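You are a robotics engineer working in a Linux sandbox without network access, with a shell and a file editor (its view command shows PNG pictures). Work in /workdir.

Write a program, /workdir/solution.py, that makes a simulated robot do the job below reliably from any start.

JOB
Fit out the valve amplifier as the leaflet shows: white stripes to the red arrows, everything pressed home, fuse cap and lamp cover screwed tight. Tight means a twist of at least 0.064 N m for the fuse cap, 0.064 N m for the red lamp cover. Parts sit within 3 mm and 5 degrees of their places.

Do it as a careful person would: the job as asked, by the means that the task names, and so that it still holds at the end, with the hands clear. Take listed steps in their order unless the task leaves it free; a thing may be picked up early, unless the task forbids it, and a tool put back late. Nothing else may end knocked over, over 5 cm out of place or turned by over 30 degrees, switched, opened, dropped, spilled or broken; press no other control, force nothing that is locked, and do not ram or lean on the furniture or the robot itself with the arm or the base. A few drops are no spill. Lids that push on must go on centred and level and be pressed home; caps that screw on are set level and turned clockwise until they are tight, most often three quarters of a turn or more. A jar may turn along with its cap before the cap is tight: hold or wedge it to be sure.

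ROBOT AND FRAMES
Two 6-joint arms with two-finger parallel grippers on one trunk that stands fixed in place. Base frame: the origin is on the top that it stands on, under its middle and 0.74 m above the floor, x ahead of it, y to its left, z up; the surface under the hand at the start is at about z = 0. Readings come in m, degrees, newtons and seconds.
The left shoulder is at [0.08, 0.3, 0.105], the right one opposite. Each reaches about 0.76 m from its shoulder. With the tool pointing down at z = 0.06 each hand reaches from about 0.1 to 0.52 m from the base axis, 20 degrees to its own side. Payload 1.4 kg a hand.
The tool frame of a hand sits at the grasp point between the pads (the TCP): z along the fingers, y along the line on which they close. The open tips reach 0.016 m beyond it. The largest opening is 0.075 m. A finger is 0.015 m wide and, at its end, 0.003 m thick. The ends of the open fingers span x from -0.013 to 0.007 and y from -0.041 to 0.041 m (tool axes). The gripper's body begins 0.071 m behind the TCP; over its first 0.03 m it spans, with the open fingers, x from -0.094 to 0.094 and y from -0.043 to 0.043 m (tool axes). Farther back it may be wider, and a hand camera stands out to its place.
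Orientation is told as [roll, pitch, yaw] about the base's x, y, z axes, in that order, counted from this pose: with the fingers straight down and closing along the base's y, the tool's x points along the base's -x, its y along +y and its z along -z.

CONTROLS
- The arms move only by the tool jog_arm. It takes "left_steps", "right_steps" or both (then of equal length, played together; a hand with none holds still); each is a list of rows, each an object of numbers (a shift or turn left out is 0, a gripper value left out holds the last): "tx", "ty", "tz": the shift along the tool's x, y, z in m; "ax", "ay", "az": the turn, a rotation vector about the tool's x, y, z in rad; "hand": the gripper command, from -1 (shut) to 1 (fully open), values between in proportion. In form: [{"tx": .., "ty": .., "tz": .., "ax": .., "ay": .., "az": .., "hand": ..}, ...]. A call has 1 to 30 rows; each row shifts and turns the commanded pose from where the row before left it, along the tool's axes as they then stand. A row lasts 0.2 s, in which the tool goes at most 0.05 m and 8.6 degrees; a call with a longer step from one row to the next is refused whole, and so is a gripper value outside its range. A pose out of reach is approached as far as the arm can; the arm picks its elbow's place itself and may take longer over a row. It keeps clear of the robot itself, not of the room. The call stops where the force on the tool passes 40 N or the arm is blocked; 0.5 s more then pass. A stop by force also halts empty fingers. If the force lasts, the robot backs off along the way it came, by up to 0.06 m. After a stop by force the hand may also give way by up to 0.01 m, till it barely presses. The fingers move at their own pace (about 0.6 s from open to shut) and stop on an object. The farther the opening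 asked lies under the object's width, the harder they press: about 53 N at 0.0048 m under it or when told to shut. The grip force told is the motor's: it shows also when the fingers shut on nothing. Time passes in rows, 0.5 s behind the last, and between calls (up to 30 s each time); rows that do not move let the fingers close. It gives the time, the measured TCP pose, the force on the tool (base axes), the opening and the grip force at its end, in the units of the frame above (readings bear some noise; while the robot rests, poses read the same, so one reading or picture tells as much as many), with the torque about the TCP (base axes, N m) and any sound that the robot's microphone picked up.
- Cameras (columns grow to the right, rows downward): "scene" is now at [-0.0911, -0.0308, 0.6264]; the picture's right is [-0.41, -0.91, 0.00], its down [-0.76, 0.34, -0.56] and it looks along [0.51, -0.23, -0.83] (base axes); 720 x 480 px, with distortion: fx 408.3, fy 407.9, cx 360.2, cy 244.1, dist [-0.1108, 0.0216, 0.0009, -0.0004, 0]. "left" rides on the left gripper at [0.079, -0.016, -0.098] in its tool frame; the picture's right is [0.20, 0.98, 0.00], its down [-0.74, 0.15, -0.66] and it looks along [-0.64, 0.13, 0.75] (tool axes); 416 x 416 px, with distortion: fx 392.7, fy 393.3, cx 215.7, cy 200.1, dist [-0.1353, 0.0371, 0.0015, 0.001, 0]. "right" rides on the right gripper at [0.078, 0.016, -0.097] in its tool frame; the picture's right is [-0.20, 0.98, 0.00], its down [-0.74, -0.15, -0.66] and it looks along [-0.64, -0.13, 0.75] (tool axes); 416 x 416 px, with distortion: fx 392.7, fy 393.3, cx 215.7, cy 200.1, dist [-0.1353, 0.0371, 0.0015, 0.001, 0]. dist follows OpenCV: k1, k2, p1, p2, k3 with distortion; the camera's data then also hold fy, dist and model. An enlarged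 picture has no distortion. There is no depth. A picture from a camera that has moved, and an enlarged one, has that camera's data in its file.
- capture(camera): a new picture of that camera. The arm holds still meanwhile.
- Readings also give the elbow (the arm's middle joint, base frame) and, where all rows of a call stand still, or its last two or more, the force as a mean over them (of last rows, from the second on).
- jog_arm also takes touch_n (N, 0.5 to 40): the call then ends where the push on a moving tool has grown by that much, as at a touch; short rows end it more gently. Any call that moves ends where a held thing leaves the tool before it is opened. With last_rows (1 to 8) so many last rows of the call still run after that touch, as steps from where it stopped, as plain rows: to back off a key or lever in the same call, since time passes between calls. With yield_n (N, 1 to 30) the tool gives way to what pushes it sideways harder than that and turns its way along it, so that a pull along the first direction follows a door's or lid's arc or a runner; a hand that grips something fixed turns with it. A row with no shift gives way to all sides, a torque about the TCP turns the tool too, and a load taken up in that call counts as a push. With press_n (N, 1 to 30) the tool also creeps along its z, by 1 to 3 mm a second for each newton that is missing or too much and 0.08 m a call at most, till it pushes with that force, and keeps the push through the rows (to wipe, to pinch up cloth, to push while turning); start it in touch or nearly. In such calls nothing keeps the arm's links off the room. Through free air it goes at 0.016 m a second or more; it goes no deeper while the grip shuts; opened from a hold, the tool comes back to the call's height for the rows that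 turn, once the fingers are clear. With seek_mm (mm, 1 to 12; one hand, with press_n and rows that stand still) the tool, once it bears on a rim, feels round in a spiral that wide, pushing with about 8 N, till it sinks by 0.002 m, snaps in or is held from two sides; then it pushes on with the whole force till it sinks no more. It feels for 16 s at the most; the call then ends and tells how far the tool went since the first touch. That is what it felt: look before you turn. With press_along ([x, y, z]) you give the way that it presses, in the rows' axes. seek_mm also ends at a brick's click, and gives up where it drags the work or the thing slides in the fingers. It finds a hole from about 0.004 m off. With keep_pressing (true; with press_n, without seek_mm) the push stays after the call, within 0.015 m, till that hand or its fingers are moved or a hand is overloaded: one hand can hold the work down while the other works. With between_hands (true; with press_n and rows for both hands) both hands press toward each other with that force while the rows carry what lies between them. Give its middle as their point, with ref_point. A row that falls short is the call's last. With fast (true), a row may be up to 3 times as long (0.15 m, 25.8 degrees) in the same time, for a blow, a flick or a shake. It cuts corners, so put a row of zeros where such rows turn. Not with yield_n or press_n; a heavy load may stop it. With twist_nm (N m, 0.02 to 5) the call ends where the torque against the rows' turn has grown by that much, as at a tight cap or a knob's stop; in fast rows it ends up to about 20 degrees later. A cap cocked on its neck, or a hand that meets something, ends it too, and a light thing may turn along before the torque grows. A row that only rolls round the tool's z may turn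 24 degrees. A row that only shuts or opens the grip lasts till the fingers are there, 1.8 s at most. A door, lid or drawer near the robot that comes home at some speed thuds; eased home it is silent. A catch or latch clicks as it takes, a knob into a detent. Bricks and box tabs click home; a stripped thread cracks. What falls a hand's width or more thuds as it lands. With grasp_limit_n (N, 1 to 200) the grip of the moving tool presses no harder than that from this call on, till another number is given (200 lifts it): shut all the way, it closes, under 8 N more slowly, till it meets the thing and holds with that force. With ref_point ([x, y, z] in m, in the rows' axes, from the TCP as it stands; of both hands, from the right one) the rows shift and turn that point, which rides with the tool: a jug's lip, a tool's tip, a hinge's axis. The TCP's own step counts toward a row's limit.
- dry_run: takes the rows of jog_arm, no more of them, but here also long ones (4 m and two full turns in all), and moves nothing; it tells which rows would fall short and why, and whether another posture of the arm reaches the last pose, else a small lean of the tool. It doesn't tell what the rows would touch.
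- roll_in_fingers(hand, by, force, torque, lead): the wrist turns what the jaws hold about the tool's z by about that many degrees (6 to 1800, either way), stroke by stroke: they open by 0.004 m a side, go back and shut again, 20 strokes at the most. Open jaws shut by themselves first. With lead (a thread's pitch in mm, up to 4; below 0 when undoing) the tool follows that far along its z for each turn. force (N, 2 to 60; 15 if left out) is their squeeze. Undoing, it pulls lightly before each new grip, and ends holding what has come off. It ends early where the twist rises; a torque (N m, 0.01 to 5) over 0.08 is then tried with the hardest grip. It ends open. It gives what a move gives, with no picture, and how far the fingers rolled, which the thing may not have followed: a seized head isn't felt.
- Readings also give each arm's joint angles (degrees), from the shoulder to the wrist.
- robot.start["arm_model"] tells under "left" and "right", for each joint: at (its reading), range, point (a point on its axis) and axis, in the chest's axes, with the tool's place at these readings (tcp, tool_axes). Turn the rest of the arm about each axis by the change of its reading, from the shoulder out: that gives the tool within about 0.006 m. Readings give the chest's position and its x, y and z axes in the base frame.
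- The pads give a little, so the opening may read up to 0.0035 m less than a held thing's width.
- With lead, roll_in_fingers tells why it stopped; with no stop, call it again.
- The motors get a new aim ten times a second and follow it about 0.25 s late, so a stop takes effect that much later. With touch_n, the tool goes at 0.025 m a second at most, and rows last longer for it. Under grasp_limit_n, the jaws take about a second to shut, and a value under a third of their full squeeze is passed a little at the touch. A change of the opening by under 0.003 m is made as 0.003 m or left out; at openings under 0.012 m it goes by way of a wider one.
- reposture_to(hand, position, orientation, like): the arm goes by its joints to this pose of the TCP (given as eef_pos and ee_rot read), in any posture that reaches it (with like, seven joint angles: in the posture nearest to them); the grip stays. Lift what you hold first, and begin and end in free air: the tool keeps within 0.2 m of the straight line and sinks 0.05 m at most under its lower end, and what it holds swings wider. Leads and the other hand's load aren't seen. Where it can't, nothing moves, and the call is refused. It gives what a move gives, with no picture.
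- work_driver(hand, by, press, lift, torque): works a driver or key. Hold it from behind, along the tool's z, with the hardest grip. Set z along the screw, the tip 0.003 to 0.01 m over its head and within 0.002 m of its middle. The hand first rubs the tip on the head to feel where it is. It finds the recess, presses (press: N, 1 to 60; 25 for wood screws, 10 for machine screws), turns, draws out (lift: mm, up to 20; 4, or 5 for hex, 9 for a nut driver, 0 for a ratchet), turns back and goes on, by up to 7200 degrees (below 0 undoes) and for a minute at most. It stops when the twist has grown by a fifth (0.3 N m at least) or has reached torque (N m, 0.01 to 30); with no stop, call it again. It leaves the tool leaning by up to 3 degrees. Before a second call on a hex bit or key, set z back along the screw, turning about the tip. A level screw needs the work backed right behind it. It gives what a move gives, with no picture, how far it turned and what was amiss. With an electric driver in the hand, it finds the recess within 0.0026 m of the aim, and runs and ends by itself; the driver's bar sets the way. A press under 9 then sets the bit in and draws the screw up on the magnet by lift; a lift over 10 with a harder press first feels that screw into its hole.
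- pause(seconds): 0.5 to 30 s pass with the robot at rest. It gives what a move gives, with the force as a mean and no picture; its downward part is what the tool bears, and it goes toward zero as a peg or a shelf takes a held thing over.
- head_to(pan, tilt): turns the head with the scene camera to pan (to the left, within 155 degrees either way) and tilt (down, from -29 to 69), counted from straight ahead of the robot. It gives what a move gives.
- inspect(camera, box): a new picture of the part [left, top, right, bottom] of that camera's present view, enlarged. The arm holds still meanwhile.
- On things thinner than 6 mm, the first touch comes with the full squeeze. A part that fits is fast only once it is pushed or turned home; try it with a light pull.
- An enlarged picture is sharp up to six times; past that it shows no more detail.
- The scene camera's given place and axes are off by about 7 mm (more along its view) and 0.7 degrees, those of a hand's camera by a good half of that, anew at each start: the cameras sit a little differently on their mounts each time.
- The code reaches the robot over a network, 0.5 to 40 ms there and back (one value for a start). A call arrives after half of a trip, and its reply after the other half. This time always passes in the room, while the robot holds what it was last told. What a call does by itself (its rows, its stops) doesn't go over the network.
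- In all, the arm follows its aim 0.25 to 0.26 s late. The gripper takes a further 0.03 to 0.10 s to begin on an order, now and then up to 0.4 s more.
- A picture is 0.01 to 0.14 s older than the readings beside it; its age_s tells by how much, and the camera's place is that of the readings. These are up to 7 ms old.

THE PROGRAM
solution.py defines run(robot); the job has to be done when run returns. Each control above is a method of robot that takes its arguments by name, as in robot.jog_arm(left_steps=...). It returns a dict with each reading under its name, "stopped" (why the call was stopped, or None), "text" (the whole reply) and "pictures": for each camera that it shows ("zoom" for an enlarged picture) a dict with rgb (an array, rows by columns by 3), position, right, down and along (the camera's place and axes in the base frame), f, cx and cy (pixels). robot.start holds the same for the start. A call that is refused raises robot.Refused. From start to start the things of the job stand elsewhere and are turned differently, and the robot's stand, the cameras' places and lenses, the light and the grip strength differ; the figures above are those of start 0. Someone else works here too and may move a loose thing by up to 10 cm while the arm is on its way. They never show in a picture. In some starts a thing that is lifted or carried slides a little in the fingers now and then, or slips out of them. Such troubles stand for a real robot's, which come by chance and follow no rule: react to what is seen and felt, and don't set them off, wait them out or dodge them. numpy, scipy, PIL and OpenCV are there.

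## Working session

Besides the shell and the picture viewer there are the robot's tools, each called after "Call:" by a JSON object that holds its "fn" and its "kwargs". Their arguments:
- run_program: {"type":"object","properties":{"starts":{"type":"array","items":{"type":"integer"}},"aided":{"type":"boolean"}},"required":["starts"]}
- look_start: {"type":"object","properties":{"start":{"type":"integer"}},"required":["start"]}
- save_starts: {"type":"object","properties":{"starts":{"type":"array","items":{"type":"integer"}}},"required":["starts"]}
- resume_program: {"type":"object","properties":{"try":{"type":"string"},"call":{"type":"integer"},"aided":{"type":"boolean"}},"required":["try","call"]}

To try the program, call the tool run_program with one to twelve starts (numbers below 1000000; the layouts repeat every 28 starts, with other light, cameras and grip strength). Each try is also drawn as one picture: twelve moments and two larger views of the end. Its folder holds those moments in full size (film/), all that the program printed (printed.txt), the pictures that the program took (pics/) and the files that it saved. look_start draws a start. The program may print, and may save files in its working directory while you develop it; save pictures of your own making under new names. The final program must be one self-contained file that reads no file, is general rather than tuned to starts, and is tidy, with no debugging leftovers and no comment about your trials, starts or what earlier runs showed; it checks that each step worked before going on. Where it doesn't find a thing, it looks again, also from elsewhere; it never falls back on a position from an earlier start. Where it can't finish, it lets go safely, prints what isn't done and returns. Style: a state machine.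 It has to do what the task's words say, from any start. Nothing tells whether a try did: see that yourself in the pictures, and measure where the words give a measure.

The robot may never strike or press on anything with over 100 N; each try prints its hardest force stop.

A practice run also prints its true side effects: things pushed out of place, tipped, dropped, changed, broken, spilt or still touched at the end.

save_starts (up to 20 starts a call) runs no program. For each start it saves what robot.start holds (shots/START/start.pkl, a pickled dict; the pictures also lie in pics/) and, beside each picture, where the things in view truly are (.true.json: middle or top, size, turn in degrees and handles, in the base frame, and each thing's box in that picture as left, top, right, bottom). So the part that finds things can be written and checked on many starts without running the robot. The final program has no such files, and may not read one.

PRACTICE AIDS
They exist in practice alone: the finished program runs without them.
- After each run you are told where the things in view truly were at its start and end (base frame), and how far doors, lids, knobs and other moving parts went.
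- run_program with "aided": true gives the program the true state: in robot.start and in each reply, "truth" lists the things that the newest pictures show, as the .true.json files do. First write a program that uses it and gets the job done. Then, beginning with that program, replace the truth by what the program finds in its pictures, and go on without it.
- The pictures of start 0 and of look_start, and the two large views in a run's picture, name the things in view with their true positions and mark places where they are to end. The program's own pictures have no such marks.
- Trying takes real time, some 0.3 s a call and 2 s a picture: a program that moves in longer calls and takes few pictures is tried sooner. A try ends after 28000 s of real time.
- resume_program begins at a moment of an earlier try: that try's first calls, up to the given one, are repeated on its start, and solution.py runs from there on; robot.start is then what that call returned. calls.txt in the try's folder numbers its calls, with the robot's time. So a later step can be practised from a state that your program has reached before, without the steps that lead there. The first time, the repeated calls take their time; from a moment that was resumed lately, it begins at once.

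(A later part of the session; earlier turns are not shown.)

```bash
cd /workdir; cat src/90_job.py; cat dev/w_all.py; cat dev/wrap.py
```

```text
# ----------------------------------------------------------------------------
# The job
# ----------------------------------------------------------------------------

MOST_SETBACKS, MOST_SETBACKS_OF_SEAT, MOST_LEGS = 60, 12, 110
MOST_STRIPE_ERROR = 4 * DEG


class State(enum.Enum):
    """Each state is worked by the job's method of that name, which returns the next state."""

    PREPARE = "prepare"
    SURVEY = "survey"
    SEARCH = "search"
    CHOOSE = "choose"
    APPROACH = "approach"
    GRASP = "grasp"
    CARRY = "carry"
    SET_DOWN = "set_down"
    INSERT = "insert"
    CONFIRM = "confirm"
    PRESS = "press"
    SCREW = "screw"
    RECOVER = "recover"
    FINISH = "finish"
    DONE = "done"


class Job:
    def __init__(self, robot):
        self.rig, self.seats = Rig(robot), leaflet_seats()
        self.bench = self.arms = self.eyes = self.hands = None
        self.seat = self.part = self.plan = self.pick = self.place = self.frame = self.goal = None
        self.may_seat = self.calibrated = False
        self.failed_in = self.trouble = None
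        self.setbacks = self.legs = self.rack_tries = self.seat_tries = 0

    def run(self):
        state = State.PREPARE
        while state is not State.DONE:
            try:
                state = getattr(self, state.value)()
            except Trouble as trouble:
                print(f"{state.value}: {trouble}")
                self.setbacks += 1
                if state is not State.RECOVER:
                    self.failed_in, self.trouble = state, trouble
                state = State.RECOVER if self.setbacks < MOST_SETBACKS else State.FINISH

    def future_solids(self, seats):
        return [solid for seat in seats if not seat.done for solid in Part(seat.kind, seat.frame(self.bench.chassis)).solids()]

    def plan_for(self, part, seat):
        return Plan(self.rig.calibration, self.bench, part, [seat], self.future_solids(self.seats))

    # Getting to know the bench

    def prepare(self):
        rig = self.rig
        place = find_chassis(rig.lenses["scene"])
        for y in (0.0, -0.3, 0.3):
            place = place or find_chassis(rig.turn_head(np.array([0.35, y, 0.0])))
        if place is None:
            print("The chassis is nowhere to be seen.")
            return State.FINISH
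        rig.calibration.place_chassis(*place)
        self.bench = Bench(rig.calibration.chassis)
        self.arms = Arms(rig, self.bench)
        self.eyes = Eyes(rig, self.bench, self.arms)
        self.hands = Hands(rig, self.bench, self.arms, self.eyes)
        self.arms.park_both()
        self.eyes.calibrate()
        self.calibrated = True
        return State.SURVEY

    def survey(self):
        self.arms.park_both()
        self.eyes.survey()
        return State.SEARCH

    def search(self):
        wanted = any(self.bench.missing(seat.kind) for seat in self.seats if not seat.done)
        return State.SEARCH if wanted and self.eyes.search() else State.CHOOSE

    # Choosing what to do next

    def choose(self):
        open_seats = [seat for seat in self.seats if not seat.done]
        due = [seat for seat in open_seats if seat.step == open_seats[0].step and seat.setbacks < MOST_SETBACKS_OF_SEAT]
        if not due or self.legs > MOST_LEGS:
            return State.FINISH
        self.seat = min(due, key=lambda seat: (self.bench.part_in(seat) is None, seat.setbacks // 2))
        self.part = self.bench.part_in(self.seat)
        if self.part and self.part.fitted:
            return State.PRESS if self.seat.snaps else State.SCREW
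        for part in self.bench.loose():
            if part.sure and not part.safe and self.gets_shut_in(part) and self.move_aside(part):
                return State.APPROACH
        parts = [self.part] if self.part else [part for part in self.bench.loose(self.seat.kind) if not part.seat]
        choices = []
        for part in parts:
            plan = self.plan_for(part, self.seat)
            pick = plan.pick(True, self.rig)
            if pick and pick.cost < HOPELESS:
                choices.append((pick.cost + part.setbacks + 5 * (not part.sure), plan, pick))
        if not any(part.sure for part in parts) and (not choices or self.seat.setbacks % 4 == 2):
            self.seat.setbacks += 3
            return State.SURVEY
        if choices:
            _, self.plan, self.pick = min(choices, key=lambda choice: choice[0])
            self.part, self.may_seat = self.plan.part, True
            return State.APPROACH
        for thing in (self.seat, *parts):
            thing.setbacks += 1
        near = [(min(np.linalg.norm(other.middle - part.middle) for part in parts), other) for other in self.bench.loose()]
        for distance, other in sorted(near, key=lambda entry: entry[0]):
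            if 0 < distance < 0.12 and self.move_aside(other):
                return State.APPROACH
        return State.CHOOSE

    def gets_shut_in(self, part):
        """Whether the parts that are fitted before this one would leave no good hold on it; it is asked only once."""
        own = [seat for seat in self.seats if seat.kind is part.kind and not seat.done]
        part.safe = True
        if not own:
            return False
        before = self.future_solids([seat for seat in self.seats if seat.step <= own[0].step and own != [seat]])
        if gaps(before, part.middle[None] + 0.05 * UP, 0.09, floor=False) > 0.05:
            return False
        ways = Reaches(self.rig.calibration, self.bench.obstacles([part]) + before, part, [rest_of(part)[0]], grasps_of(part.kind), 0.3)
        return ways.cost.min(initial=np.inf) > 1.1

    def move_aside(self, part):
        """Plans to bring a part to a good rest before its turn; returns whether that can be done."""
        self.plan = self.plan_for(part, min((seat for seat in self.seats if seat.kind is part.kind), key=lambda seat: seat.done))
        self.part, self.may_seat = part, False
        self.pick = self.plan.pick(False, self.rig)
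        return self.pick is not None and self.pick.cost < HOPELESS

    # One leg of a part's way

    def approach(self):
        """Looks at the part from just short of the hold, until the best hold is the one that the hand is at."""
        rig, arms, part = self.rig, self.arms, self.part
        self.legs += 1
        for looks in range(1, 8):
            self.goal = self.pick.side, joints_for(self.pick.side, self.pick.tool)
            hovers = part.examined and (part.oriented or part.kind is not SHIELD)
            if not hovers:
                self.eyes.examine(part)
                part.setbacks += part.kind is SHIELD and not part.oriented
            else:
                hover = shifted(self.pick.tool, self.pick.way)
                arms.travel(self.pick.side, joints_for(self.pick.side, hover), self.pick.opening)
                self.eyes.check(part)
            self.pick = self.plan.pick(self.may_seat, rig, max(looks - 1, 1))
            if self.pick is None:
                raise Trouble(f"there is no hold on the {part.kind.name}")
            step = step_between(rig.tool(arms.side), shifted(self.pick.tool, self.pick.way))
            if hovers and self.pick.side == arms.side and np.linalg.norm(step[:3]) < 0.02 and np.linalg.norm(step[3:]) < 20 * DEG:
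                return State.GRASP
        raise Trouble(f"no hold on the {part.kind.name} stays good")

    def grasp(self):
        self.hands.take(self.part, self.pick)
        self.hands.lift(self.part.depth)
        self.eyes.look_in_hand()
        self.rack_tries, self.seat_tries = 2, (2 * self.part.stripe_seen if self.part.kind.stripe else 3) * self.may_seat
        return State.CARRY

    def carry(self):
        arms = self.arms
        puts = self.plan.puts(arms.side, self.pick.opening, arms.grip, self.seat_tries > 0, self.rack_tries > 0)
        for self.place, self.frame in itertools.islice(puts, 12):
            self.goal = arms.side, joints_for(arms.side, self.frame @ inverse(arms.grip))
            for tool in self.hands.lookouts(self.place, self.frame):
                if arms.can_reach(joints_for(arms.side, tool)):
                    if isinstance(self.place, Hole):
                        self.eyes.look_at_rack(self.goal[1])
                        self.hands.make_sure_of_hold()
                    arms.travel(arms.side, joints_for(arms.side, tool))
                    return State.SET_DOWN if isinstance(self.place, Rest) else State.INSERT
        self.hands.put_back(self.pick)
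        raise Trouble(f"there is no place for the {self.part.kind.name} as it was held")

    def set_down(self):
        self.hands.put_down(self.place, self.frame)
        return State.CHOOSE

    def insert(self):
        self.hands.insert(self.seat, self.frame)
        return State.CONFIRM

    # Making a part fast in its seat

    def confirm(self):
        """Sees whether the part sits as it should. One that is still to be pressed or screwed will be felt for."""
        part, seat, latched = self.part, self.seat, self.rig.latches() > 0
        self.goal, seen = None, self.eyes.find_seated(part)
        if seen is None and part.kind in (FUSE, BULB):
            self.eyes.view(part)
            seen = self.eyes.find_seated(part)
            if seen is None:
                raise Mistaken(f"the {part.kind.name} does not show in its seat")
        if seen and seen.stripe_seen and not seat.redone:
            if abs(heading((inverse(seat.frame(self.bench.chassis)) @ seen.frame)[:3, 0])) > MOST_STRIPE_ERROR:
                part.frame, part.fitted, seat.redone = along_axis(UP, part.frame[:3, 3], seen.frame[:3, 0]), False, True
                raise Trouble(f"the stripe of the {part.kind.name} is off the arrow")
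        part.fitted, seat.done = True, latched if seat.snaps else part.kind in (FUSE, BULB)
        return State.CHOOSE

    def hover_at(self, pick):
        """Brings the hand to just short of a hold on the seated part; returns how far that shows from where it was expected."""
        part = self.part
        if pick is None:
            raise Trouble(f"there is no room to make the {part.kind.name} fast")
        part.shunned.append((pick.side, joints_for(pick.side, pick.tool)))
        self.arms.travel(pick.side, joints_for(pick.side, shifted(pick.tool, pick.way)), pick.opening)
        seen = self.eyes.find_seated(part)
        shift = (seen.middle - part.middle) * (1, 1, 0) if seen else 0 * UP
        pick.tool = shifted(pick.tool, shift)
        return shift

    def press(self):
        pick = pressing_hold(self.rig.calibration, self.bench, self.part)
        self.hover_at(pick)
        self.hands.press_on_top(self.part, pick)
        if self.rig.latches() < 1:
            self.part.fitted = False
            raise Trouble(f"the {self.part.kind.name} does not snap home")
        return State.CONFIRM

    def screw(self):
        pick, arc = turning_hold(self.rig.calibration, self.bench, self.part)
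        shift = self.hover_at(pick)
        self.hands.screw_tight(self.part, pick, shifted(arc, shift))
        self.seat.done = True
        return State.CHOOSE

    # When something has not worked

    def recover(self):
        rig, arms, hands, part = self.rig, self.arms, self.hands, self.part
        for side in SIDES:
            rig.relax(side)
        if not self.calibrated:
            return State.PREPARE if self.setbacks < 3 else State.FINISH
        if self.failed_in in (State.SURVEY, State.SEARCH, State.CHOOSE):
            return State.CHOOSE
        if self.goal:
            part.shunned.append(self.goal)
        part.setbacks += 1
        self.seat.setbacks += self.may_seat or part.seat is self.seat
        self.goal, mistaken = None, isinstance(self.trouble, Mistaken)
        if hands.holds() and self.failed_in is State.GRASP:
            part.handled, part.oriented = part.handled and not mistaken, part.oriented and not mistaken
            hands.put_back(self.pick)
        elif hands.holds():
            return self.carry_on()
        elif self.failed_in not in (State.APPROACH, State.CONFIRM):
            if arms.held or part.fitted and mistaken:
                self.eyes.give_up(part)
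            arms.held = None
            rig.set_fingers(arms.side, max(hands.opening, rig.width(arms.side)))
            hands.back_off(part)
        elif self.failed_in is State.CONFIRM and mistaken:
            self.eyes.give_up(part)
        part.examined = part.seat is not None
        return State.SEARCH

    def carry_on(self):
        """Takes the held part off the place where it has failed, to try there anew or somewhere else."""
        failed_in, self.failed_in = self.failed_in, State.CARRY
        if failed_in in (State.SET_DOWN, State.INSERT):
            self.rack_tries -= failed_in is State.SET_DOWN
            self.seat_tries -= failed_in is State.INSERT
            self.hands.lift(max(self.frame[2, 3] + self.place.lift - self.hands.foot()[2], 0.002))
            if failed_in is State.INSERT and self.part.kind is SHIELD and self.rig.latches() < 0:
                self.rig.heard, self.seat_tries = "", 0
                next(seat for seat in self.seats if seat.place == self.seat.place).done = False
        return State.CARRY

    def finish(self):
        try:
            if self.hands and self.hands.holds():
                self.seat_tries = self.rack_tries = 0
                self.carry()
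                self.set_down()
            if self.arms:
                self.arms.park_both()
        except Trouble as trouble:
            print(f"finish: {trouble}")
        for seat in self.seats:
            if not seat.done:
                print(f"Not done: step {seat.step}, a {seat.kind.name}.")
        return State.DONE


def run(robot):
    Job(robot).run()
import sys; sys.path.insert(0,'/workdir/dev')
from wrap import *
SUB={17:(8,)}
def run(robot):
    n=int(os.getcwd().split('start')[-1])
    sol.MOST_SETBACKS=12 if n in SUB else 25; LIMIT[0]=420 if n in SUB else 2700
    go(harness(robot,steps=SUB.get(n)))
"""Dev harness: logs states, saves annotated pictures and a record of looks."""
import sys,time,pickle,warnings,traceback,os; sys.path.insert(0,'/workdir/dev'); warnings.simplefilter('ignore')
import sol
from sol import *
np.set_printoptions(precision=1,suppress=True,linewidth=220)
_f=open('log.txt','w'); _t=time.time(); J=[None]; TR=[[]]; TC=[None]; N=[0]; LIMIT=[1500]
def L(*a): print('%4.0f'%(J[0].rig.reply['clock'] if J[0] else 0),*a,file=_f,flush=True)
def extra(r): return ' | '.join(l for l in r['text'].split('\n') if not l.startswith(('left_','right_','chest','head','clock','left joints','right joints','truth')))
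def around(obj,name,after=None,before=None):
    f=getattr(obj,name)
    def g(*a,**k):
        s=before(*a,**k) if before else None
        r=f(*a,**k)
        if after: after(r,s,*a,**k)
        return r
    setattr(obj,name,g)
def ch(p): return apply(inverse(J[0].bench.chassis),p)*1000
def truth_of(part):
    if TC[0] is None or J[0].bench is None: return None
    G=J[0].bench.chassis@inverse(TC[0]); T=[(apply(G,t['centre']),t) for t in TR[0] if t['name']==part.kind.name and 'centre' in t]
    if not T: return None
    c,t=min(T,key=lambda e:np.linalg.norm(e[0]-part.middle)); return c,wrap(t.get('yaw',0)*DEG+heading(G[:3,0])),t.get('tilt')
def vs(part):
    t=truth_of(part)
    return '' if t is None else 'err %s tyaw %.0f/%.0f ttilt %s'%((part.middle-t[0])*1000,t[1]/DEG,heading(part.frame[:3,0 if part.stands else 2])/DEG,t[2])
def line(im,p,pts,col,closed=False):
    px=p.project(pts)
    if px.min()>-3000: cv2.polylines(im,[np.round((px*2+.5)*16).astype(np.int32)],closed,col,1,cv2.LINE_AA,4)
def outline(im,p,kind,frame,col):
    for h in (0,kind.length) if not kind.stripe else (.002,.014,.033,kind.length):
        line(im,p,apply(frame,kind.radius_at(h)*circle(24)+h*UP),col,True)
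    if kind.stripe: line(im,p,apply(frame,[(.0143,0,.012),(.0143,0,.016)]),(0,0,255))
def shot(tag,sight,part,**k):
    N[0]+=1; p=sight.picture; im=cv2.resize(p.rgb[...,::-1].copy(),None,fx=2,fy=2,interpolation=cv2.INTER_CUBIC)
    outline(im,p,part.kind,part.frame,(0,255,0)); cv2.putText(im,'%d %s %s'%(N[0],tag,part.kind.name),(5,22),0,.7,(0,255,255),2)
    os.makedirs('m',exist_ok=True); cv2.imwrite('m/%03d.jpg'%N[0],im); rig=J[0].rig; B=J[0].bench
    d=dict(p.__dict__); d['rgb']=cv2.imencode('.png',p.rgb)[1]
    pickle.dump(dict(tag=tag,pic=d,kind=part.kind.name,frame=part.frame,truth=truth_of(part),gains=J[0].eyes.gains[p.camera],joints={s:rig.joints(s) for s in SIDES},width={s:rig.width(s) for s in SIDES},
      chassis=B.chassis,rack=B.rack,tray=B.tray,leaflet=B.leaflet,parts=[(q.kind.name,q.frame,q.quality,q.fitted) for q in B.parts if q is not part],**k),open('m/%03d.pkl'%N[0],'wb'))
    return '#%d'%N[0]
def harness(robot,steps=None,kinds=None):
    job=Job(robot); J[0]=job; rig=job.rig
    if steps:
        for s in job.seats: s.done=s.step not in steps or bool(kinds and s.kind not in kinds)
    FO=lambda side:np.array(rig.reply[side+'_contact_force'])
    def jogged(side,joints,*a,**k): Q['jog']=np.reshape(joints,(-1,6))
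    around(rig,'jog',before=jogged)
    def called(r,s,control,**k):
        if 'truth' in r and control in('capture','inspect'):
            TR[0]=r['truth']
            for t in r['truth']:
                if t['name']=='amplifier chassis': TC[0]=flat_pose(*t['centre'][:2],(t['yaw']+90)*DEG)@pose(place=(-.0045,.002,0))
        if r.get('stopped') or 'heard' in r['text'] or 'out of reach' in r['text']: L('   !',control,extra(r)[:300])
        if 'out of reach' in r['text'] and control=='jog_arm': L('     rows',np.round(Q['jog'][::3]/DEG).astype(int).tolist())
    around(rig,'call',called)
    for st in State:
        if st is State.DONE: continue
        def make(st,f):
            def g():
                t=time.process_time()
                if rig.reply['clock']>LIMIT[0] and st is State.CHOOSE: L('TIME LIMIT'); return State.FINISH
                if rig.reply['clock']>LIMIT[0]+150: raise RuntimeError('time limit')
                try: r=f()
                except Trouble as e: L('TROUBLE in',st.value,':',e); raise
                B=job.bench; x=''
                if st in(State.SURVEY,State.SEARCH): x=str([(k.name,int(B.missing(k))) for k in KINDS if B.missing(k)])+' unseen %d'%len(job.eyes.unseen)
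                if st is State.CHOOSE and r is State.APPROACH: x='=== %s at %s stands %d may_seat %d cost %.1f %s'%(job.part.kind.name,ch(job.part.middle),job.part.stands,job.may_seat,job.pick.cost,job.pick.side)
                if st is State.CARRY: x='-> %s %s'%('SEAT' if isinstance(job.place,Seat) else 'hole' if isinstance(job.place,Hole) else 'stand' if job.frame[2,2]>.8 else 'lay',ch(job.frame[:3,3]))+' toolz %s'%(rig.tool(job.arms.side)[:3,2]*100)
                L(st.value,'cpu %.1f'%(time.process_time()-t),x); return r
            return g
        setattr(job,st.value,make(st,getattr(job,st.value)))
    def refitted(r,s,sight,bench,part,*a):
        if sight.picture.camera!='scene' and part is job.part: L('   check',shot('check',sight,part,prior=s),'q %.2f'%r,'moved',(part.frame[:3,3]-s[:3,3])*1000,'stripe',int(part.stripe_seen),'or',int(part.oriented),vs(part))
    around(sol,'refit',refitted,lambda sight,bench,part,*a:part.frame.copy())
    Q={}
    _fs=sol.find_stripe
    def held(r,s,sight,part,tool):
        Q.update(held=r)
        if r<.5*part.kind.least: L('   MISTAKEN',shot('hand',sight,part,prior=part.frame,level=None),'q %.2f'%r,vs(part))
    around(sol,'fit_held',held); around(sol,'find_stripe',lambda r,s,*a:Q.update(stripe=r))
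    around(Eyes,'register',lambda r,s,*a:Q.update(reg=r))
    around(Eyes,'give_up',lambda r,s,e,part:L('   GIVE UP',part.kind.name,ch(part.middle)))
    around(rig.calibration,'take_in_level',lambda r,s,p,point,level:L('   level %.1f'%((point[2]-level)*1000),'->',(apply(r,point)-point)*1000))
    def looked(r,s,eyes,target=None,level=None):
        part=eyes.arms.held; d=step_between(s,eyes.arms.grip)
        L('   inhand',shot('hand',r,part,prior=rig.tool(eyes.arms.side)@s,level=level),'q %.2f'%Q['held'],'reg',Q['reg'],'stripe',int(Q.get('stripe',0)),'d',d[:3]*1000,d[3:]/DEG,'foot',ch(part.frame[:3,3]),vs(part))
    around(Eyes,'look_in_hand',looked,lambda eyes,*a,**k:eyes.arms.grip.copy())
    around(Eyes,'find_holder',lambda r,s,eyes,sight,kind,place:L('   holder',ch(r),'d',(r-place)*1000))
    around(sol,'rack_holes',lambda r,s,*a:Q.update(holes=len(r[0])))
    def racked(r,s,eyes,sight,doubt):
        B=job.bench; c=sight.picture.camera; d=(sight.picture.frame@inverse(s[1]))
        L('   rack',c,'n',Q['holes'],r,'el %.0f'%(np.arcsin(-sight.picture.frame[2,2])/DEG),'d',(B.rack[:2,3]-s[0][:2,3])*1000,'%.1f'%(heading((inverse(s[0])@B.rack)[:3,0])/DEG),'cam moved',(apply(d,B.rack[:3,3])-B.rack[:3,3])*1000,Rotation.from_matrix(d[:3,:3]).as_rotvec()/DEG)
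    around(Eyes,'find_rack',racked,lambda eyes,sight,doubt:(job.bench.rack.copy(),sight.picture.frame.copy()))
    around(rig,'push',lambda r,s,side,point,force:L('   push',force,'foot',ch(apply(rig.tool(side),point)),'F',FO(side)))
    around(Hands,'take',lambda r,s,h,part,pick:L('   take w %.1f'%(h.width*1000),'miss',step_between(pick.tool,rig.tool(pick.side))[:3]*1000,'F',FO(pick.side),'g',rig.reply[pick.side+'_grasp_force']))
    around(sol,'fit_near',lambda r,s,sight,*a:Q.update(near=r,sight=sight))
    def confirmed(r,s,eyes,part):
        f,m=Q['near']; x=''; p=Part(part.kind,f.copy())
        if part.kind.stripe: x='stripe %d %.1f'%(_fs(Q['sight'],p),wrap(heading(p.frame[:3,0])-heading(job.bench.chassis[:3,0])-np.pi)/DEG)
        t=truth_of(part)
        if t and part.kind.stripe: x+=' TRUEYAW %.1f'%(wrap(t[1]-heading(job.bench.chassis[:3,0]))/DEG)
        L('   CONFIRM',shot('confirm',Q['sight'],p,prior=part.frame),part.kind.name,'q %.2f'%m,'d',(f[:3,3]-part.frame[:3,3])*1000,'tilt %.1f'%(np.arccos(f[2,2])/DEG),vs(part),x)
    around(Eyes,'find_seated',confirmed)
    foot=lambda:ch(apply(rig.tool(job.arms.side),job.arms.grip[:3,3]))
    around(Hands,'slide_in',lambda r,s,h,place,frame,way:L('   slide',way,'->',r,'foot',foot(),'aim',ch(frame[:3,3])))
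    around(Hands,'lower_in',lambda r,s,h,place,frame:L('   lower ->',r,'foot',foot(),'aim',ch(frame[:3,3])))
    around(Hands,'touch_rim',lambda r,s,h,place,frame:L('   touch_rim ->',r,'foot',foot(),'aim',ch(frame[:3,3])))
    around(Hands,'stir',None,lambda h,frame,height,radius:L('   stir %.1f from'%(radius*1000),foot(),'F',FO(job.arms.side)))
    around(Descent,'hover_at',lambda r,s,d,*a:L('   hover miss',d.miss()*1000))
    around(rig,'twist',lambda r,s,side:L('   twist %.2f'%r,'w %.1f'%(rig.width(side)*1000),'z %.1f'%(rig.tool(side)[2,3]*1000),'F',FO(side)))
    around(rig,'would_reach',lambda r,s,side,tool:r or L('   would not reach',side,own_arm_gaps(side,joints_for(side,tool))*1000))
    return job
def go(job):
    try: job.run()
    except Exception: L(traceback.format_exc()); print('CRASH')
    L('END real %.0f cpu %.0f'%(time.time()-_t,time.process_time()))
```

```bash
cd /workdir; cat src/50_parts.py src/70_plan.py
```

```text
# ----------------------------------------------------------------------------
# The parts and the bench
# ----------------------------------------------------------------------------

@dataclass(eq=False)
class Kind:
    """A sort of part, round about its z, with the foot at z = 0. The tables are in mm.

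    body:     (height, radius) along its outside
    look:     (height, radius, colour) along the surface that shows, each colour for the stretch up to there
    mark:     colour and height of the patch by which it is spotted
    holds:    the heights at which it can be pinched
    stripe:   the heights between which its white stripe lies
    """

    name: str
    count: int
    body: list
    look: list
    mark: tuple
    holds: tuple
    stripe: tuple = None

    def __post_init__(self):
        self.heights, self.radii = np.array(self.body).T * MM
        self.length, self.radius = self.heights[-1], self.radii.max()
        self.least = 0.42 if self.stripe else 0.5 if self.length > 0.05 else 0.55

    def radius_at(self, height):
        return np.interp(height, self.heights, self.radii)


def valve(name, count, colour, base_top, glass, plates, holds):
    """A valve: pins, a striped base, and clear glass with grey plates and a silvered dome inside."""
    low, high, radius = plates
    top = glass[-1][0]
    look = [(2, 0, None), (2, 9.8, None), (14, 9.8, "grey" if colour == "black" else None), (14, 14, colour), (base_top, 14, colour),
            (base_top, 5, None), (low, 5, None), (low, radius, "grey"), (high, radius, "grey"), (high, 5, "grey"), (top - 9, 5, None),
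            (top - 9, 10, None), (top - 4, 8, "grey"), (top - 2, 0, "grey"), (base_top, 14, None)]
    look += [(height, width - 0.4, "glass") for height, width in glass]
    return Kind(name, count, [(0, 10), (13.9, 10), (14, 14.2), (base_top, 14.2)] + glass, look, (colour, 24), holds,
                (17, base_top - 2))


TALL = valve("tall valve", 2, "black", 33, [(37, 16), (90, 16), (97, 12), (100, 5)], (43, 81, 10.5), (52, 66, 80))
RECTIFIER = valve("rectifier valve", 1, "red", 36, [(78, 19), (96, 13), (106, 12.5), (112, 5)], (47, 92, 9.5), (26, 76, 103))
SHORT = valve("short valve", 3, "brown", 33, [(35, 13.6), (67, 13.6), (73, 10), (76, 4)], (43, 58, 9.5), (25, 46, 58))
CAPACITOR = Kind("blue capacitor", 2, [(0, 10), (13.9, 10), (14, 14.2), (27.9, 14.2), (28, 17), (80, 17), (82, 15)],
                 [(2, 0, None), (2, 9.8, None), (14, 9.8, None), (14, 14.2, "black"), (28, 14.2, "black"), (28, 16, "blue"),
                  (29, 17, "blue"), (80, 17, "blue"), (82, 15, "blue"), (82, 13.5, "blue"), (82, 0, "metal")], ("blue", 55),
                 (42, 56, 70), (16, 26))
SHIELD = Kind("valve shield", 3, [(0, 17.5), (68, 17.2), (70, 15.5)],
              [(68, 0, None), (68, 16.3, "grey"), (0, 16.5, "inside"), (0, 17.5, "steel"), (68, 17.2, "steel"), (70, 15.5, "steel"),
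               (70, 7.5, "steel"), (70, 0, "inside")], ("pale", 35), (22, 40, 56))
KNOB = Kind("cream knob", 4, [(0, 11.5), (2.9, 11.5), (3, 9.6), (17, 8.3)],
            [(9, 0, None), (9, 3, None), (0, 3, None), (0, 11.5, "cream"), (3, 11.5, "cream"), (3, 9.6, "cream"),
             (16, 8.4, "cream"), (17, 7.6, "cream"), (17, 0, "cream")], ("cream", 10), (9, 12))
COVER = Kind("red lamp cover", 1, [(0, 10), (10, 10), (14, 8.3), (19, 7.8), (23, 5.3), (25, 1)],
             [(20, 0, None), (20, 7, "dark"), (0, 7, "dark"), (0, 9.8, "red"), (10, 9.6, "red"), (14, 8.2, "red"),
              (19, 7.7, "red"), (22, 6.2, "red"), (24, 3.8, "red"), (25, 0, "red")], ("red", 12), (7, 16))
CAP = Kind("fuse cap", 1, [(0, 10), (18, 10)],
           [(15, 0, None), (15, 7, "black"), (0, 7, "black"), (0, 9.7, "black"), (16, 9.5, "black"), (18, 8, "black"), (18, 0, "black")],
           ("black", 9), (9, 13))
BULB = Kind("pilot bulb", 1, [(0, 4.3), (12, 4.3), (22, 4.6), (26, 2)],
            [(0, 0, None), (0, 4.3, "brass"), (12, 4.3, "brass"), (14, 4.6, "cream"), (22, 4.6, "cream"), (24.8, 3.2, "cream"),
             (26, 0, "cream")], ("cream", 20), (19,))
FUSE = Kind("white fuse", 1, [(0, 3), (32, 3)],
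            [(0, 0, None), (0, 3.1, "grey"), (6, 3.1, "grey"), (6, 2.9, None), (26, 2.9, "pale"), (26, 3.1, None), (32, 3.1, "grey"),
             (32, 0, "grey")], ("pale", 22), (27,))
KINDS = [CAPACITOR, SHORT, RECTIFIER, COVER, KNOB, SHIELD, BULB, TALL, CAP, FUSE]
STANDERS = (KNOB, CAP, BULB, FUSE)

FUSE_IN_STAND = Kind("fuse in its stand", 1, [(0, 9), (12, 9), (12.1, 3), (32, 3)],
                     [(0, 9, None), (12, 9, "dark"), (12, 4, "dark"), (12, 2.9, None), (26, 2.9, "pale"), (26, 3.1, None),
                      (32, 3.1, "grey"), (32, 0, "grey")], None, ())
FUSE_POST = Kind("fuse holder", 1, [(0, 9.5), (24, 6.6)],
                 [(0, 9.5, None), (17.5, 9.5, "black"), (17.5, 6.6, "black"), (23, 6.6, None), (24, 6.2, "steel"), (24, 3.5, "steel"),
                  (24, 0, "black")], None, ())
LAMP_POST = Kind("lamp holder", 1, [(0, 9.5), (12, 6.5)],
                 [(0, 9.5, None), (6, 9.5, "steel"), (6, 6.5, "steel"), (12, 6.5, "steel"), (12, 0, "steel")], None, ())
SOCKET = Kind("valve socket", 8, [(0, 15.8), (3.5, 15.8)], [], None, ())
SHAFT = Kind("knob shaft", 4, [(0, 5.5), (13, 3)], [], None, ())

STRIPE_ANGLES = np.arange(180) * 2 * DEG


def resting_frame(foot, axis):
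    """A frame for a part that has just been found: the raised stripe of a lying valve is mostly to one side."""
    return along_axis(axis, foot, (-1, 0, 0) if abs(axis[2]) > 0.8 else np.cross(UP, axis))


@dataclass(eq=False)
class Part:
    """A part; the x of its frame points to where its stripe is or most likely is.

    It is fitted if it is to stay in the seat that it is in.
    """

    kind: Kind
    frame: np.ndarray
    quality: float = 0.0
    seat: "Seat" = None
    fitted: bool = False
    oriented: bool = False
    examined: bool = False
    handled: bool = False
    safe: bool = False
    setbacks: int = 0
    shunned: list = field(default_factory=list)
    stripe_seen: bool = False
    no_stripe: np.ndarray = field(default_factory=lambda: np.zeros(len(STRIPE_ANGLES), bool))

    def point(self, height):
        return self.frame[:3, 3] + np.multiply.outer(height, self.frame[:3, 2])

    @property
    def middle(self):
        return self.point(self.kind.length / 2)

    @property
    def stands(self):
        return abs(self.frame[2, 2]) > 0.8

    def move_to(self, foot, axis):
        """Takes a new pose and keeps the spin, unless the part is turned end for end."""
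        if axis @ self.frame[:3, 2] > 0:
            self.frame = along_axis(axis, foot, self.frame[:3, 0])
        else:
            self.frame, self.stripe_seen, self.no_stripe = resting_frame(foot, axis), False, np.zeros_like(self.no_stripe)

    @property
    def sure(self):
        return self.handled or self.quality > self.kind.least

    @property
    def in_rack(self):
        return bool(self.kind.stripe) and self.stands and abs(self.frame[2, 3] - RACK_FOOT) < 0.006

    @property
    def in_stand(self):
        return self.kind is FUSE and self.stands and abs(self.frame[2, 3] - TRAY_TOP) < 0.003

    @property
    def depth(self):
        """How far it has to be drawn straight up to come free."""
        return self.seat.rim - self.seat.level + 0.011 if self.seat else 0.025 * (self.in_rack or self.in_stand)

    def dislike(self, side, joints):
        """A cost for postures near those in which something has gone wrong with this part."""
        return sum(2.5 * np.exp(-(sweep(joints, bad) / 3) ** 2) for arm, bad in self.shunned if arm == side)

    def corners(self):
        return np.concatenate([solid.corners() for solid in self.solids()])

    def solids(self):
        kind = self.kind
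        if kind.stripe:
            return [cylinder(self.frame, 0.0142, 0.002, 0.04), cylinder(self.frame, kind.radius, 0.028, kind.length)]
        return [cylinder(self.frame, kind.radius, 0, kind.length)]

    def spheres(self):
        """Spheres (x, y, z, radius) that fill the part, in its own frame."""
        kind, spheres = self.kind, []
        ball = min(kind.radius / 2, 0.006)
        for height in np.linspace(ball, kind.length - ball, 2 + int(kind.length / 0.022)):
            out = max(kind.radius_at(height) - ball, 0)
            spheres += [(out * x, out * y, height, ball) for x, y, _ in circle(6)]
        return np.array(spheres)


DECK_MIDDLE, DECK_HALF = (0.004, -0.002), (0.095, 0.19)
FUSE_HOLDER, LAMP_HOLDER = (-0.0637, -0.086), (-0.0637, -0.148)
RACK_HALF, RACK_TOP, RACK_FOOT = (0.124, 0.062), 0.022, 0.008
RACK_HOLES = [(x, y) for x in (-0.093, -0.031, 0.031, 0.093) for y in (-0.031, 0.031)]
TRAY_HALF, TRAY_TOP = (0.124, 0.07), 0.008
FUSE_STANDS, STAND_TOP = [(-0.092, 0.04), (-0.092, -0.006)], 0.02
LEAFLET_LEAN, LEAFLET_HEIGHT, LEAFLET_HALF = 30 * DEG, 0.305, 0.21
MAT = (-0.405, -0.5), (0.375, 0.55)


def on_mat(chassis, points, border=0.0):
    flat = apply(inverse(chassis), points)[..., :2]
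    return np.all((flat > np.add(MAT[0], border)) & (flat < np.subtract(MAT[1], border)), -1)


def beside(frame, half, points):
    """How far points lie beside a board."""
    return np.linalg.norm(np.maximum(abs(apply(inverse(frame), points)[..., :2]) - half, 0), axis=-1)


class Bench:
    """The chassis, what stands round it, and the parts that are known."""

    def __init__(self, chassis):
        self.chassis, self.parts = chassis, []
        self.rack, self.tray = chassis @ flat_pose(0.02, 0.288, 0), chassis @ flat_pose(0.02, -0.3, 0)
        self.leaflet = chassis @ flat_pose(0.18, -0.002, 0)

    def move_chassis(self, chassis):
        """Takes a better pose of the chassis, and with it of what is so far only known by it."""
        change, self.chassis = chassis @ inverse(self.chassis), chassis
        self.rack, self.tray, self.leaflet = change @ self.rack, change @ self.tray, change @ self.leaflet

    def fixtures(self):
        """What both hides things and stands in the way."""
        chassis = self.chassis
        sheet = self.leaflet @ pose(axis_turn(1, LEAFLET_LEAN))
        return trunk_solids() + [
            box(chassis @ flat_pose(*DECK_MIDDLE, 0), (-DECK_HALF[0], -DECK_HALF[1], -0.1), (*DECK_HALF, DECK_Z)),
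            box(chassis, (0.042, -0.181, 0), (0.087, -0.093, 0.124)), box(chassis, (0.042, 0.131, 0), (0.091, 0.184, 0.105)),
            cylinder(chassis, 0.0095, 0, 0.075, FUSE_HOLDER), cylinder(chassis, 0.0066, 0, 0.081, FUSE_HOLDER),
            cylinder(chassis, 0.0095, 0, 0.0625, LAMP_HOLDER), cylinder(chassis, 0.0066, 0, 0.069, LAMP_HOLDER),
            box(self.rack, (-RACK_HALF[0], -RACK_HALF[1], -0.1), (*RACK_HALF, RACK_TOP)),
            box(self.tray, (-TRAY_HALF[0], -TRAY_HALF[1], -0.1), (*TRAY_HALF, TRAY_TOP)),
            box(sheet, (0, -LEAFLET_HALF, 0), (0.004, LEAFLET_HALF, LEAFLET_HEIGHT)),
            cylinder(chassis, 0.095, -0.1, 0.03, (0.095, 0.505))]

    def obstacles(self, without=()):
        chassis = self.chassis
        room = [box(chassis, (-1, MAT[0][1] - 0.2, 0), (1, MAT[0][1] - 0.005, 1.5)), box(chassis, (MAT[1][0], -1, 0), (0.6, 1.5, 1.5)),
                box(self.leaflet, (0.06, -LEAFLET_HALF, 0), (0.2, LEAFLET_HALF, 0.1)),
                box(chassis, (0.1, 0.68, 0), (0.4, 1.2, 0.28)), cylinder(chassis, 0.06, 0, 0.075, (0.095, 0.505))]
        room += [cylinder(chassis, 0.003, 0, 0.069, shaft) for shaft in SHAFTS]
        room += [cylinder(self.tray, 0.009, 0, STAND_TOP, stand) for stand in FUSE_STANDS]
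        return self.fixtures() + room + [solid for part in self.parts if part not in without for solid in part.solids()]

    def missing(self, kind):
        return kind.count - sum(part.kind is kind and part.sure for part in self.parts)

    def loose(self, kind=None):
        return [part for part in self.parts if not part.fitted and kind in (None, part.kind)]

    def part_in(self, seat):
        return next((part for part in self.parts if part.seat is seat), None)

    def move_rack(self, rack):
        for part in self.parts:
            if part.in_rack:
                part.frame = rack @ inverse(self.rack) @ part.frame
        self.rack = rack

    def ground(self, sight, pixels):
        """Where the rays of these pixels meet the rack, the tray or the mat."""
        places = sight.picture.on_level(pixels, 0.001)
        for frame, half, top in ((self.tray, TRAY_HALF, TRAY_TOP), (self.rack, RACK_HALF, RACK_TOP)):
            above = sight.picture.on_level(pixels, top + 0.001)
            inside = [np.all(abs(apply(inverse(frame), points)[:, :2]) < np.add(half, 0.002), 1) for points in (above, places)]
            places = np.where(np.any(inside, 0)[:, None], above, places)
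        return places

    def ground_cells(self):
        """Points just above all the open ground."""
        cells = apply(self.chassis, level_grid(*np.transpose(MAT), 0.008, 0.015).reshape(-1, 3))
        cells[:, 2] += np.minimum(self.level_at(cells), RACK_TOP)
        return cells[(gaps(self.fixtures(), cells[:, None], 0.005, floor=False) > 0) & (self.chance_of_parts(cells) > 0)]

    def chance_of_parts(self, points):
        """How likely a part is to be at these places: within an arm's reach, and hardly behind the leaflet."""
        reach = np.min([np.linalg.norm(points - arm_root(side), axis=1) for side in SIDES], 0)
        x, y, _ = apply(inverse(self.leaflet), points).T
        chance = (reach < 0.72) * on_mat(self.chassis, points, 0.015) * np.interp(points[:, 0], (0.03, 0.12), (0.0, 1.0))
        return chance * np.where((x > 0) & (abs(y) < LEAFLET_HALF), 0.1, 1.0)

    def level_at(self, points):
        """The height of the mat, the tray, the rack or the deck at these places."""
        boards = ((self.tray, TRAY_HALF, TRAY_TOP), (self.rack, RACK_HALF, RACK_TOP), (self.chassis @ flat_pose(*DECK_MIDDLE, 0), DECK_HALF, DECK_Z))
        return np.max([top * (beside(frame, half, points) == 0) for frame, half, top in boards], 0)

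    def hole_near(self, point):
        """The bottom of the rack's nearest hole."""
        holes = apply(self.rack, np.insert(RACK_HOLES, 2, RACK_FOOT, axis=1))
        return holes[np.argmin(np.linalg.norm(holes - point, axis=1))]

    def stood(self, kind, place, upright=True):
        """The foot and axis of a part that stands at that place."""
        ground = self.level_at(place)
        ground = RACK_FOOT if kind.stripe and upright and ground == RACK_TOP else ground
        return np.array([*place[:2], ground if upright else ground + kind.length]), UP if upright else -UP

    def rested(self, part, way=1):
        """The foot and axis with which a part rests that is about as it is thought to be, or else the other way round."""
        axis = way * part.frame[:3, 2]
        if part.seat:
            return part.frame[:3, 3], UP
        return self.stood(part.kind, part.middle, axis[2] > 0) if part.stands else self.laid(part.kind, part.middle, heading(axis))

    def laid(self, kind, middles, headings):
        """Feet and axes of a part that has come to lie at these places, maybe with one end up on the tray."""
< truncated lines 291-503 >
..._, tool in grasps])[:, :3, 3]
        end_on, rows = abs(unit(cameras - UP * part.kind.length / 2)[:, 2]) > END_ON, []
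        for side, opening in sorted({grasp[:2] for grasp in grasps}):
            rest, spin, grasp = np.nonzero(level & [grasp[:2] == (side, opening) for grasp in grasps])
            tools = frames[rest] @ holds[spin, grasp]
            joints, above = (joints_for(side, shifted(tools, share * lifts[rest, None] * UP)) for share in (0, 1))
            margin = np.minimum(margins(calibration, side, joints), margins(calibration, side, above))
            good, router = np.flatnonzero(margin > LEAST_MARGIN), empty_hand(side, opening, solids)
            for batch in np.array_split(good, 1 + len(good) // 400):
                gap = router.gaps(joints[batch])
                cost = crowding(gap) + 0.2 * np.clip(1 - margin[batch] / (15 * DEG), 0, 1) + 0.25 * (1 + tools[batch, 2, 2])
                cost += abs(tools[batch, 2, 1]) + 0.3 * end_on[grasp[batch]] + part.dislike(side, joints[batch])
                rows.append(np.column_stack([rest[batch], spin[batch], grasp[batch], cost, joints[batch]])[gap > LEAST_GAP])
        table = np.concatenate(rows)
        self.rest, self.spin, self.grasp = table[:, :3].T.astype(int)
        self.cost, self.joints = table[:, 3], table[:, 4:]

    def least(self, rows, count, values):
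        """For each row and spin, the least of these ways' costs added to a table's values at the opposite spin."""
        best = np.full((count, SPINS), np.inf)
        np.minimum.at(best, rows, self.cost[:, None] + np.take_along_axis(values, (self.spin[:, None] - np.arange(SPINS)) % SPINS, 1))
        return best


def detour(posture, joints):
    """The cost of getting from where the arm is; it makes a new plan keep to the last one."""
    return 0.3 * np.tanh(sweep(posture, joints) / 8)


class TightSpot:
    """The search for some hold on a part that is too far away or too close to other things for the plain ones.

    A hold is given by the tool's three angles, the height on the part, how far the fingertips pass
    its axis, where across the pads that lies, how much the way in is steeper than the tool, and how
    much nearer one finger comes to the part than the other.
    """

    def __init__(self, calibration, solids, part, side, posture, haste):
        self.calibration, self.part, self.side, self.posture, self.haste = calibration, part, side, posture, haste
        kind, self.router = part.kind, empty_hand(side, 0.0, solids)
        self.low = np.array([-75 * DEG, -60 * DEG, -np.pi, 0.018 if kind.stripe else 0.003, 0.0015, -0.01, 0.0, -kind.radius / 4])
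        self.high = np.array([75 * DEG, 60 * DEG, np.pi, kind.length - 0.004, 0.008, 0.004, 1.5, kind.radius / 4])
        heights = np.union1d(kind.heights, np.linspace(0, kind.length, 9))[:, None, None]
        self.skin = apply(part.frame, (heights * UP + kind.radius_at(heights) * circle(12)).reshape(-1, 3))
        self.shut = hand_spheres(side, 0.0)
        self.parting = hand_spheres(side, 1.0) - self.shut

    def holds(self, values):
        """Tool poses, openings and ways in."""
        pitch, slant, roll, height, bite, across, steeper, aside = np.clip(values, self.low, self.high).T
        turn = axis_turn(2, heading(self.part.middle - arm_root(self.side))) @ axis_turn(1, pitch) @ axis_turn(0, slant)
        pad = np.column_stack([np.maximum(across, finger_back(TIP_Z - bite) + 0.003), 0 * bite, TIP_Z - bite])
        tools = pose(turn @ axis_turn(2, roll) @ TOOL_DOWN, self.part.point(height)) @ pose(place=-pad)
        x, y, z = np.moveaxis(apply(inverse(tools), self.skin), -1, 0)
        between = (z < TIP_Z + 0.006) & (x < FINGER_EDGE_X + 0.006) & (x > finger_back(z) - 0.006)
        half = np.maximum(np.where(between, abs(y), 0).max(1), self.part.kind.radius_at(height))
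        return shifted(tools, aside[:, None] * tools[:, :3, 1]), 2 * (half + 0.0035), HOVER * unit(steeper[:, None] * UP - tools[:, :3, 2])

    def rate(self, values):
        """How good holds are, and their least gaps."""
        tools, openings, ways = self.holds(values)
        skew = np.arcsin(np.minimum(abs(tools[:, :3, 1] @ self.part.frame[:3, 2]), 1))
        path = joints_for(self.side, shifted(tools, np.array([0, 0.5, 1])[:, None, None] * ways))
        good = (margins(self.calibration, self.side, path).min(0) > LEAST_MARGIN) & (openings < FULL_OPENING)
        good &= (skew < 25 * DEG) | (self.part.kind.length < 0.03)
        palm, room = self.shut[self.shut[:, 2] < -0.06], np.full(len(values), -1.0)
        if good.any():
            self.router.on_tool = self.shut + self.parting * openings[good, None, None]
            room[good] = np.min([self.router.gaps(joints[good]) for joints in path]
                                + [gaps(self.part.solids(), apply(tools[good], palm[:, :3]), palm[:, 3], floor=False)], 0)
        merit = np.minimum(room, 0.007) + 0.8 * np.clip(values[:, 4], 0, 0.005) - 0.007 * np.minimum(skew, 100 * DEG - skew)
        bother = 0.01 * self.haste * detour(self.posture, path[2]) + 0.003 * self.part.dislike(self.side, path[0])
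        bother -= 0.3 * np.minimum(own_arm_gaps(self.side, path[0]), 0)
        lean = np.arccos(np.clip(-tools[:, :3, 2] @ self.part.frame[:3, 2], -1, 1))
        if self.part.kind.length < 0.05:
            bother += 0.004 * np.clip(lean - 50 * DEG, 0, 50 * DEG) + 0.1 * abs(values[:, 3] - self.part.kind.holds[-1] * MM)
        return merit - np.nan_to_num(bother) - 0.002 * abs(tools[:, 2, 1]) - 0.6 * abs(values[:, 7]), room

    def picks(self):
        """Some good holds that differ from one another; after setbacks, a light brush against other things is put up with."""
        values = np.random.default_rng(self.part.setbacks).uniform(self.low, self.high, (6000, len(self.low)))
        least = 0.0005 - 0.001 * min(self.part.setbacks, 3)
        merits, found = self.rate(values)[0], []
        spread = (self.high - self.low) * (0.06, 0.06, 0.025, 0.15, 0.2, 0.2, 0.2, 0.2)
        while len(found) < 6 and merits.max() > -0.5:
            seed = values[np.argmax(merits)]
            merits[np.linalg.norm(values[:, :3] - seed[:3], axis=1) < 0.5] = -1
            found.append(seed + climb(lambda offsets, _: self.rate(seed + offsets)[0], spread, 8, 64))
        holds = zip(*self.rate(np.array(found)), *self.holds(np.array(found))) if found else ()
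        return [Pick(HOPELESS / 2 - 100 * merit, self.side, opening, tool, way) for merit, room, tool, opening, way in holds if room > least]


class Plan:
    """What it costs to bring a part to one of some seats, from each rest and each grasp, at each spin of its stripe.

    Rests keep clear of the later solids, which are those of the parts still to be seated.
    """

    def __init__(self, calibration, bench, part, seats, later):
        self.calibration, self.bench, self.part, self.seats, self.later = calibration, bench, part, seats, later
        kind, solids = part.kind, bench.obstacles([part]) + later
        self.grasps = grasps_of(kind)
        self.rests = free_rests(bench, part, solids)
        between = Reaches(calibration, solids, part, self.rests, self.grasps)
        self.to_seat = np.full((len(self.grasps), SPINS), np.inf)
        ways = self.seat_ways(self.grasps)
        np.minimum.at(self.to_seat, (ways.grasp, ways.spin), ways.cost)
        if not kind.stripe:
            self.to_seat[:] = self.to_seat.min(1, keepdims=True)
        self.by_rest = np.full(self.to_seat.shape, np.inf)
        for _ in range(4):
            onward = between.least(between.rest, len(self.rests), np.minimum(self.to_seat, self.by_rest)[between.grasp])
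            self.from_rest = np.minimum(onward, HOPELESS) + np.array([1 + rest.cost for rest in self.rests])[:, None]
            self.by_rest = between.least(between.grasp, len(self.grasps), self.from_rest[between.rest])

    def seat_ways(self, grasps):
        kind = self.part.kind
        rests = [Rest(seat.frame(self.bench.chassis), seat.lift) for seat in self.seats]
        ways = Reaches(self.calibration, self.bench.obstacles([self.part]), self.part, rests, grasps)
        lean = np.array([np.arctan2(-tool[0, 2], -tool[2, 2]) for _, _, tool in grasps])[ways.grasp]
        ways.cost += 4 * (abs(lean - 12 * DEG) / (45 * DEG)) ** 2
        foot = apply(inverse(np.array([tool @ self.calibration.mount(side) for side, _, tool in grasps])), [(0, 0, -self.seats[0].view)])[:, 0]
        ways.cost += 6 * np.maximum(-foot[:, 1] / foot[:, 2] - 0.36, 0)[ways.grasp]
        if kind.stripe:
            turn = abs(wrap(ways.spin * SPIN_STEP))
            ways.cost += np.where((turn < 50 * DEG) & (lean > -20 * DEG), 0.3 * turn, np.inf)
        return ways

    def pick(self, may_seat, rig, haste=1):
        """How the part is best taken from where it is, or None; the more haste, the nearer to where the arms stand."""
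        rest, spin = rest_of(self.part)
        solids, postures = self.bench.obstacles([self.part]), {side: rig.joints(side) for side in SIDES}
        ways = Reaches(self.calibration, solids, self.part, [rest], self.grasps, 0.3)
        facing = abs(wrap(np.arange(SPINS) * SPIN_STEP)) < 1.5 * SPIN_STEP
        direct = may_seat & (facing | self.part.stripe_seen | (not self.part.kind.stripe))
        onward = np.minimum(np.where(direct, self.to_seat, np.inf), self.by_rest)
        now = np.array([postures[side] for side, _, _ in self.grasps])[ways.grasp]
        costs = ways.cost + onward[ways.grasp, (ways.spin - spin) % SPINS] + haste * detour(now, ways.joints)
        for index in np.argsort(costs)[:min(25, np.sum(costs < HOPELESS))]:
            side, opening, _ = self.grasps[ways.grasp[index]]
            tool = tool_pose(side, ways.joints[index])
            way, room = way_from(self.calibration, self.bench, self.part, side, opening, tool)
            if room > 0.002 and rig.would_reach(side, tool):
                return Pick(costs[index], side, opening, tool, way)
        picks = [pick for side in SIDES for pick in TightSpot(self.calibration, solids, self.part, side, postures[side], haste).picks()]
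        return next((pick for pick in sorted(picks, key=lambda pick: pick.cost) if rig.would_reach(pick.side, pick.tool)), None)

    def puts(self, side, opening, grip, may_seat, may_rack):
        """The seats and rests for a part that is held so, best first, each with the part's pose there."""
        spin = heading(inverse(grip)[:3, 1]) + np.pi / 2
        whole, choices = round(spin / SPIN_STEP), []
        if may_seat:
            turn = whole * SPIN_STEP if self.part.kind.stripe else spin
            ways = self.seat_ways([(side, opening, spun(-turn) @ inverse(grip))])
            costs = np.where((ways.spin == whole % SPINS) | (not self.part.kind.stripe), ways.cost, np.inf)
            choices += [(cost, self.seats[rest], self.seats[rest].frame(self.bench.chassis) @ spun(at * SPIN_STEP - turn))
                        for cost, rest, at in zip(costs, ways.rest, ways.spin)]
        solids = self.bench.obstacles([self.part])
        router = empty_hand(side, opening, solids)
        for rests, later in ((self.rests, self.later), (self.rests, []), (self.tipped_rests(), [])):
            ways = Reaches(self.calibration, solids + later, self.part, rests, [(side, opening, spun(-spin) @ inverse(grip))], 0.75)
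            costs = ways.cost + (self.from_rest[ways.rest, (ways.spin - whole) % SPINS] if rests is self.rests else 0)
            choices += [(cost, rests[rest], rests[rest].frame @ spun(at * SPIN_STEP - spin))
                        for cost, rest, at in zip(costs, ways.rest, ways.spin) if may_rack or not isinstance(rests[rest], Hole)]
            for cost, place, frame in sorted((choice for choice in choices if np.isfinite(choice[0])), key=lambda choice: choice[0])[:40]:
                column = shifted(frame @ inverse(grip), np.linspace(0, place.lift, 5)[:, None] * UP)
                if room_for(self.calibration, router, column).min() > 0.001:
                    yield place, frame
            choices = []

    def tipped_rests(self):
        """Poses on the mat from which the part falls over into a rest, for a hold that allows nothing better."""
        rests = []
        for rest, tip in itertools.product(self.rests, (-50 * DEG, -25 * DEG, 25 * DEG, 50 * DEG)):
            if abs(rest.frame[2, 2]) < 0.8 and (abs(tip) < 30 * DEG or self.part.kind.length < 0.05):
                frame = rest.frame @ pose(axis_turn(1, tip))
                middle = apply(rest.frame, UP * self.part.kind.length / 2) - apply(frame, UP * self.part.kind.length / 2)
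                rests.append(Rest(shifted(frame, np.append(middle[:2], 0.0015 - Part(self.part.kind, frame).corners()[:, 2].min()))))
        return rests


def pressing_hold(calibration, bench, part):
    """How the fingertips best come down on the top of a part in its seat; or None."""
    kind = part.kind
    opening = 2 * (kind.radius_at(kind.length - 0.003) - 0.0045)
    tools = pose(axis_turn(1, LEANS[:11]) @ np.diag([1, -1, -1]), kind.length * UP) @ pose(place=-TIP_Z * UP)
    grasps = [(side, opening, tool) for side in SIDES for tool in tools]
    ways = Reaches(calibration, bench.obstacles([part]), part, [Rest(part.frame, 0.01)], grasps)
    costs = ways.cost + 6 * (np.tile(LEANS[:11], 2)[ways.grasp] - 8 * DEG) ** 2
    for index in np.argsort(costs)[:25]:
        side = grasps[ways.grasp[index]][0]
        tool = tool_pose(side, ways.joints[index])
        way, room = way_from(calibration, bench, part, side, opening, shifted(tool, 0.004 * UP))
        if room > 0.002:
            return Pick(costs[index], side, opening, tool, way)
    return None


def turning_hold(calibration, bench, part):
    """The hold on a cap in which it can be turned farthest, and the tool's poses clockwise from there; or None for both."""
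    spins, holds = -np.arange(0, 2 * np.pi - 0.01, ARC_STEP), []
    for side, opening, grasp in grasps_of(part.kind):
        tools = pose(place=part.frame[:3, 3]) @ spun(spins) @ grasp
        room = room_for(calibration, empty_hand(side, opening, bench.obstacles([part])), tools)
        joints = joints_for(side, tools)
        free = (room > 0.004) & (sweep(joints, np.roll(joints, 1, 0)) < 3) & (grasp[2, 2] < -0.6)
        for first in np.flatnonzero(free):
            arc = (first + np.arange(min(np.argmin(np.roll(free, -first)), 20))) % len(spins)
            if len(arc) > 3:
                cost = 20 / len(arc) + crowding(room[arc].min()) + 3 * (1 + grasp[2, 2]) + part.dislike(side, joints[first])
                holds.append((cost, side, opening, tools[arc]))
    for cost, side, opening, tools in sorted(holds, key=lambda hold: hold[0])[:25]:
        way, room = way_from(calibration, bench, part, side, opening, tools[0])
        if room > 0.002:
            return Pick(cost, side, opening, tools[0], way), tools
    return None, None
```

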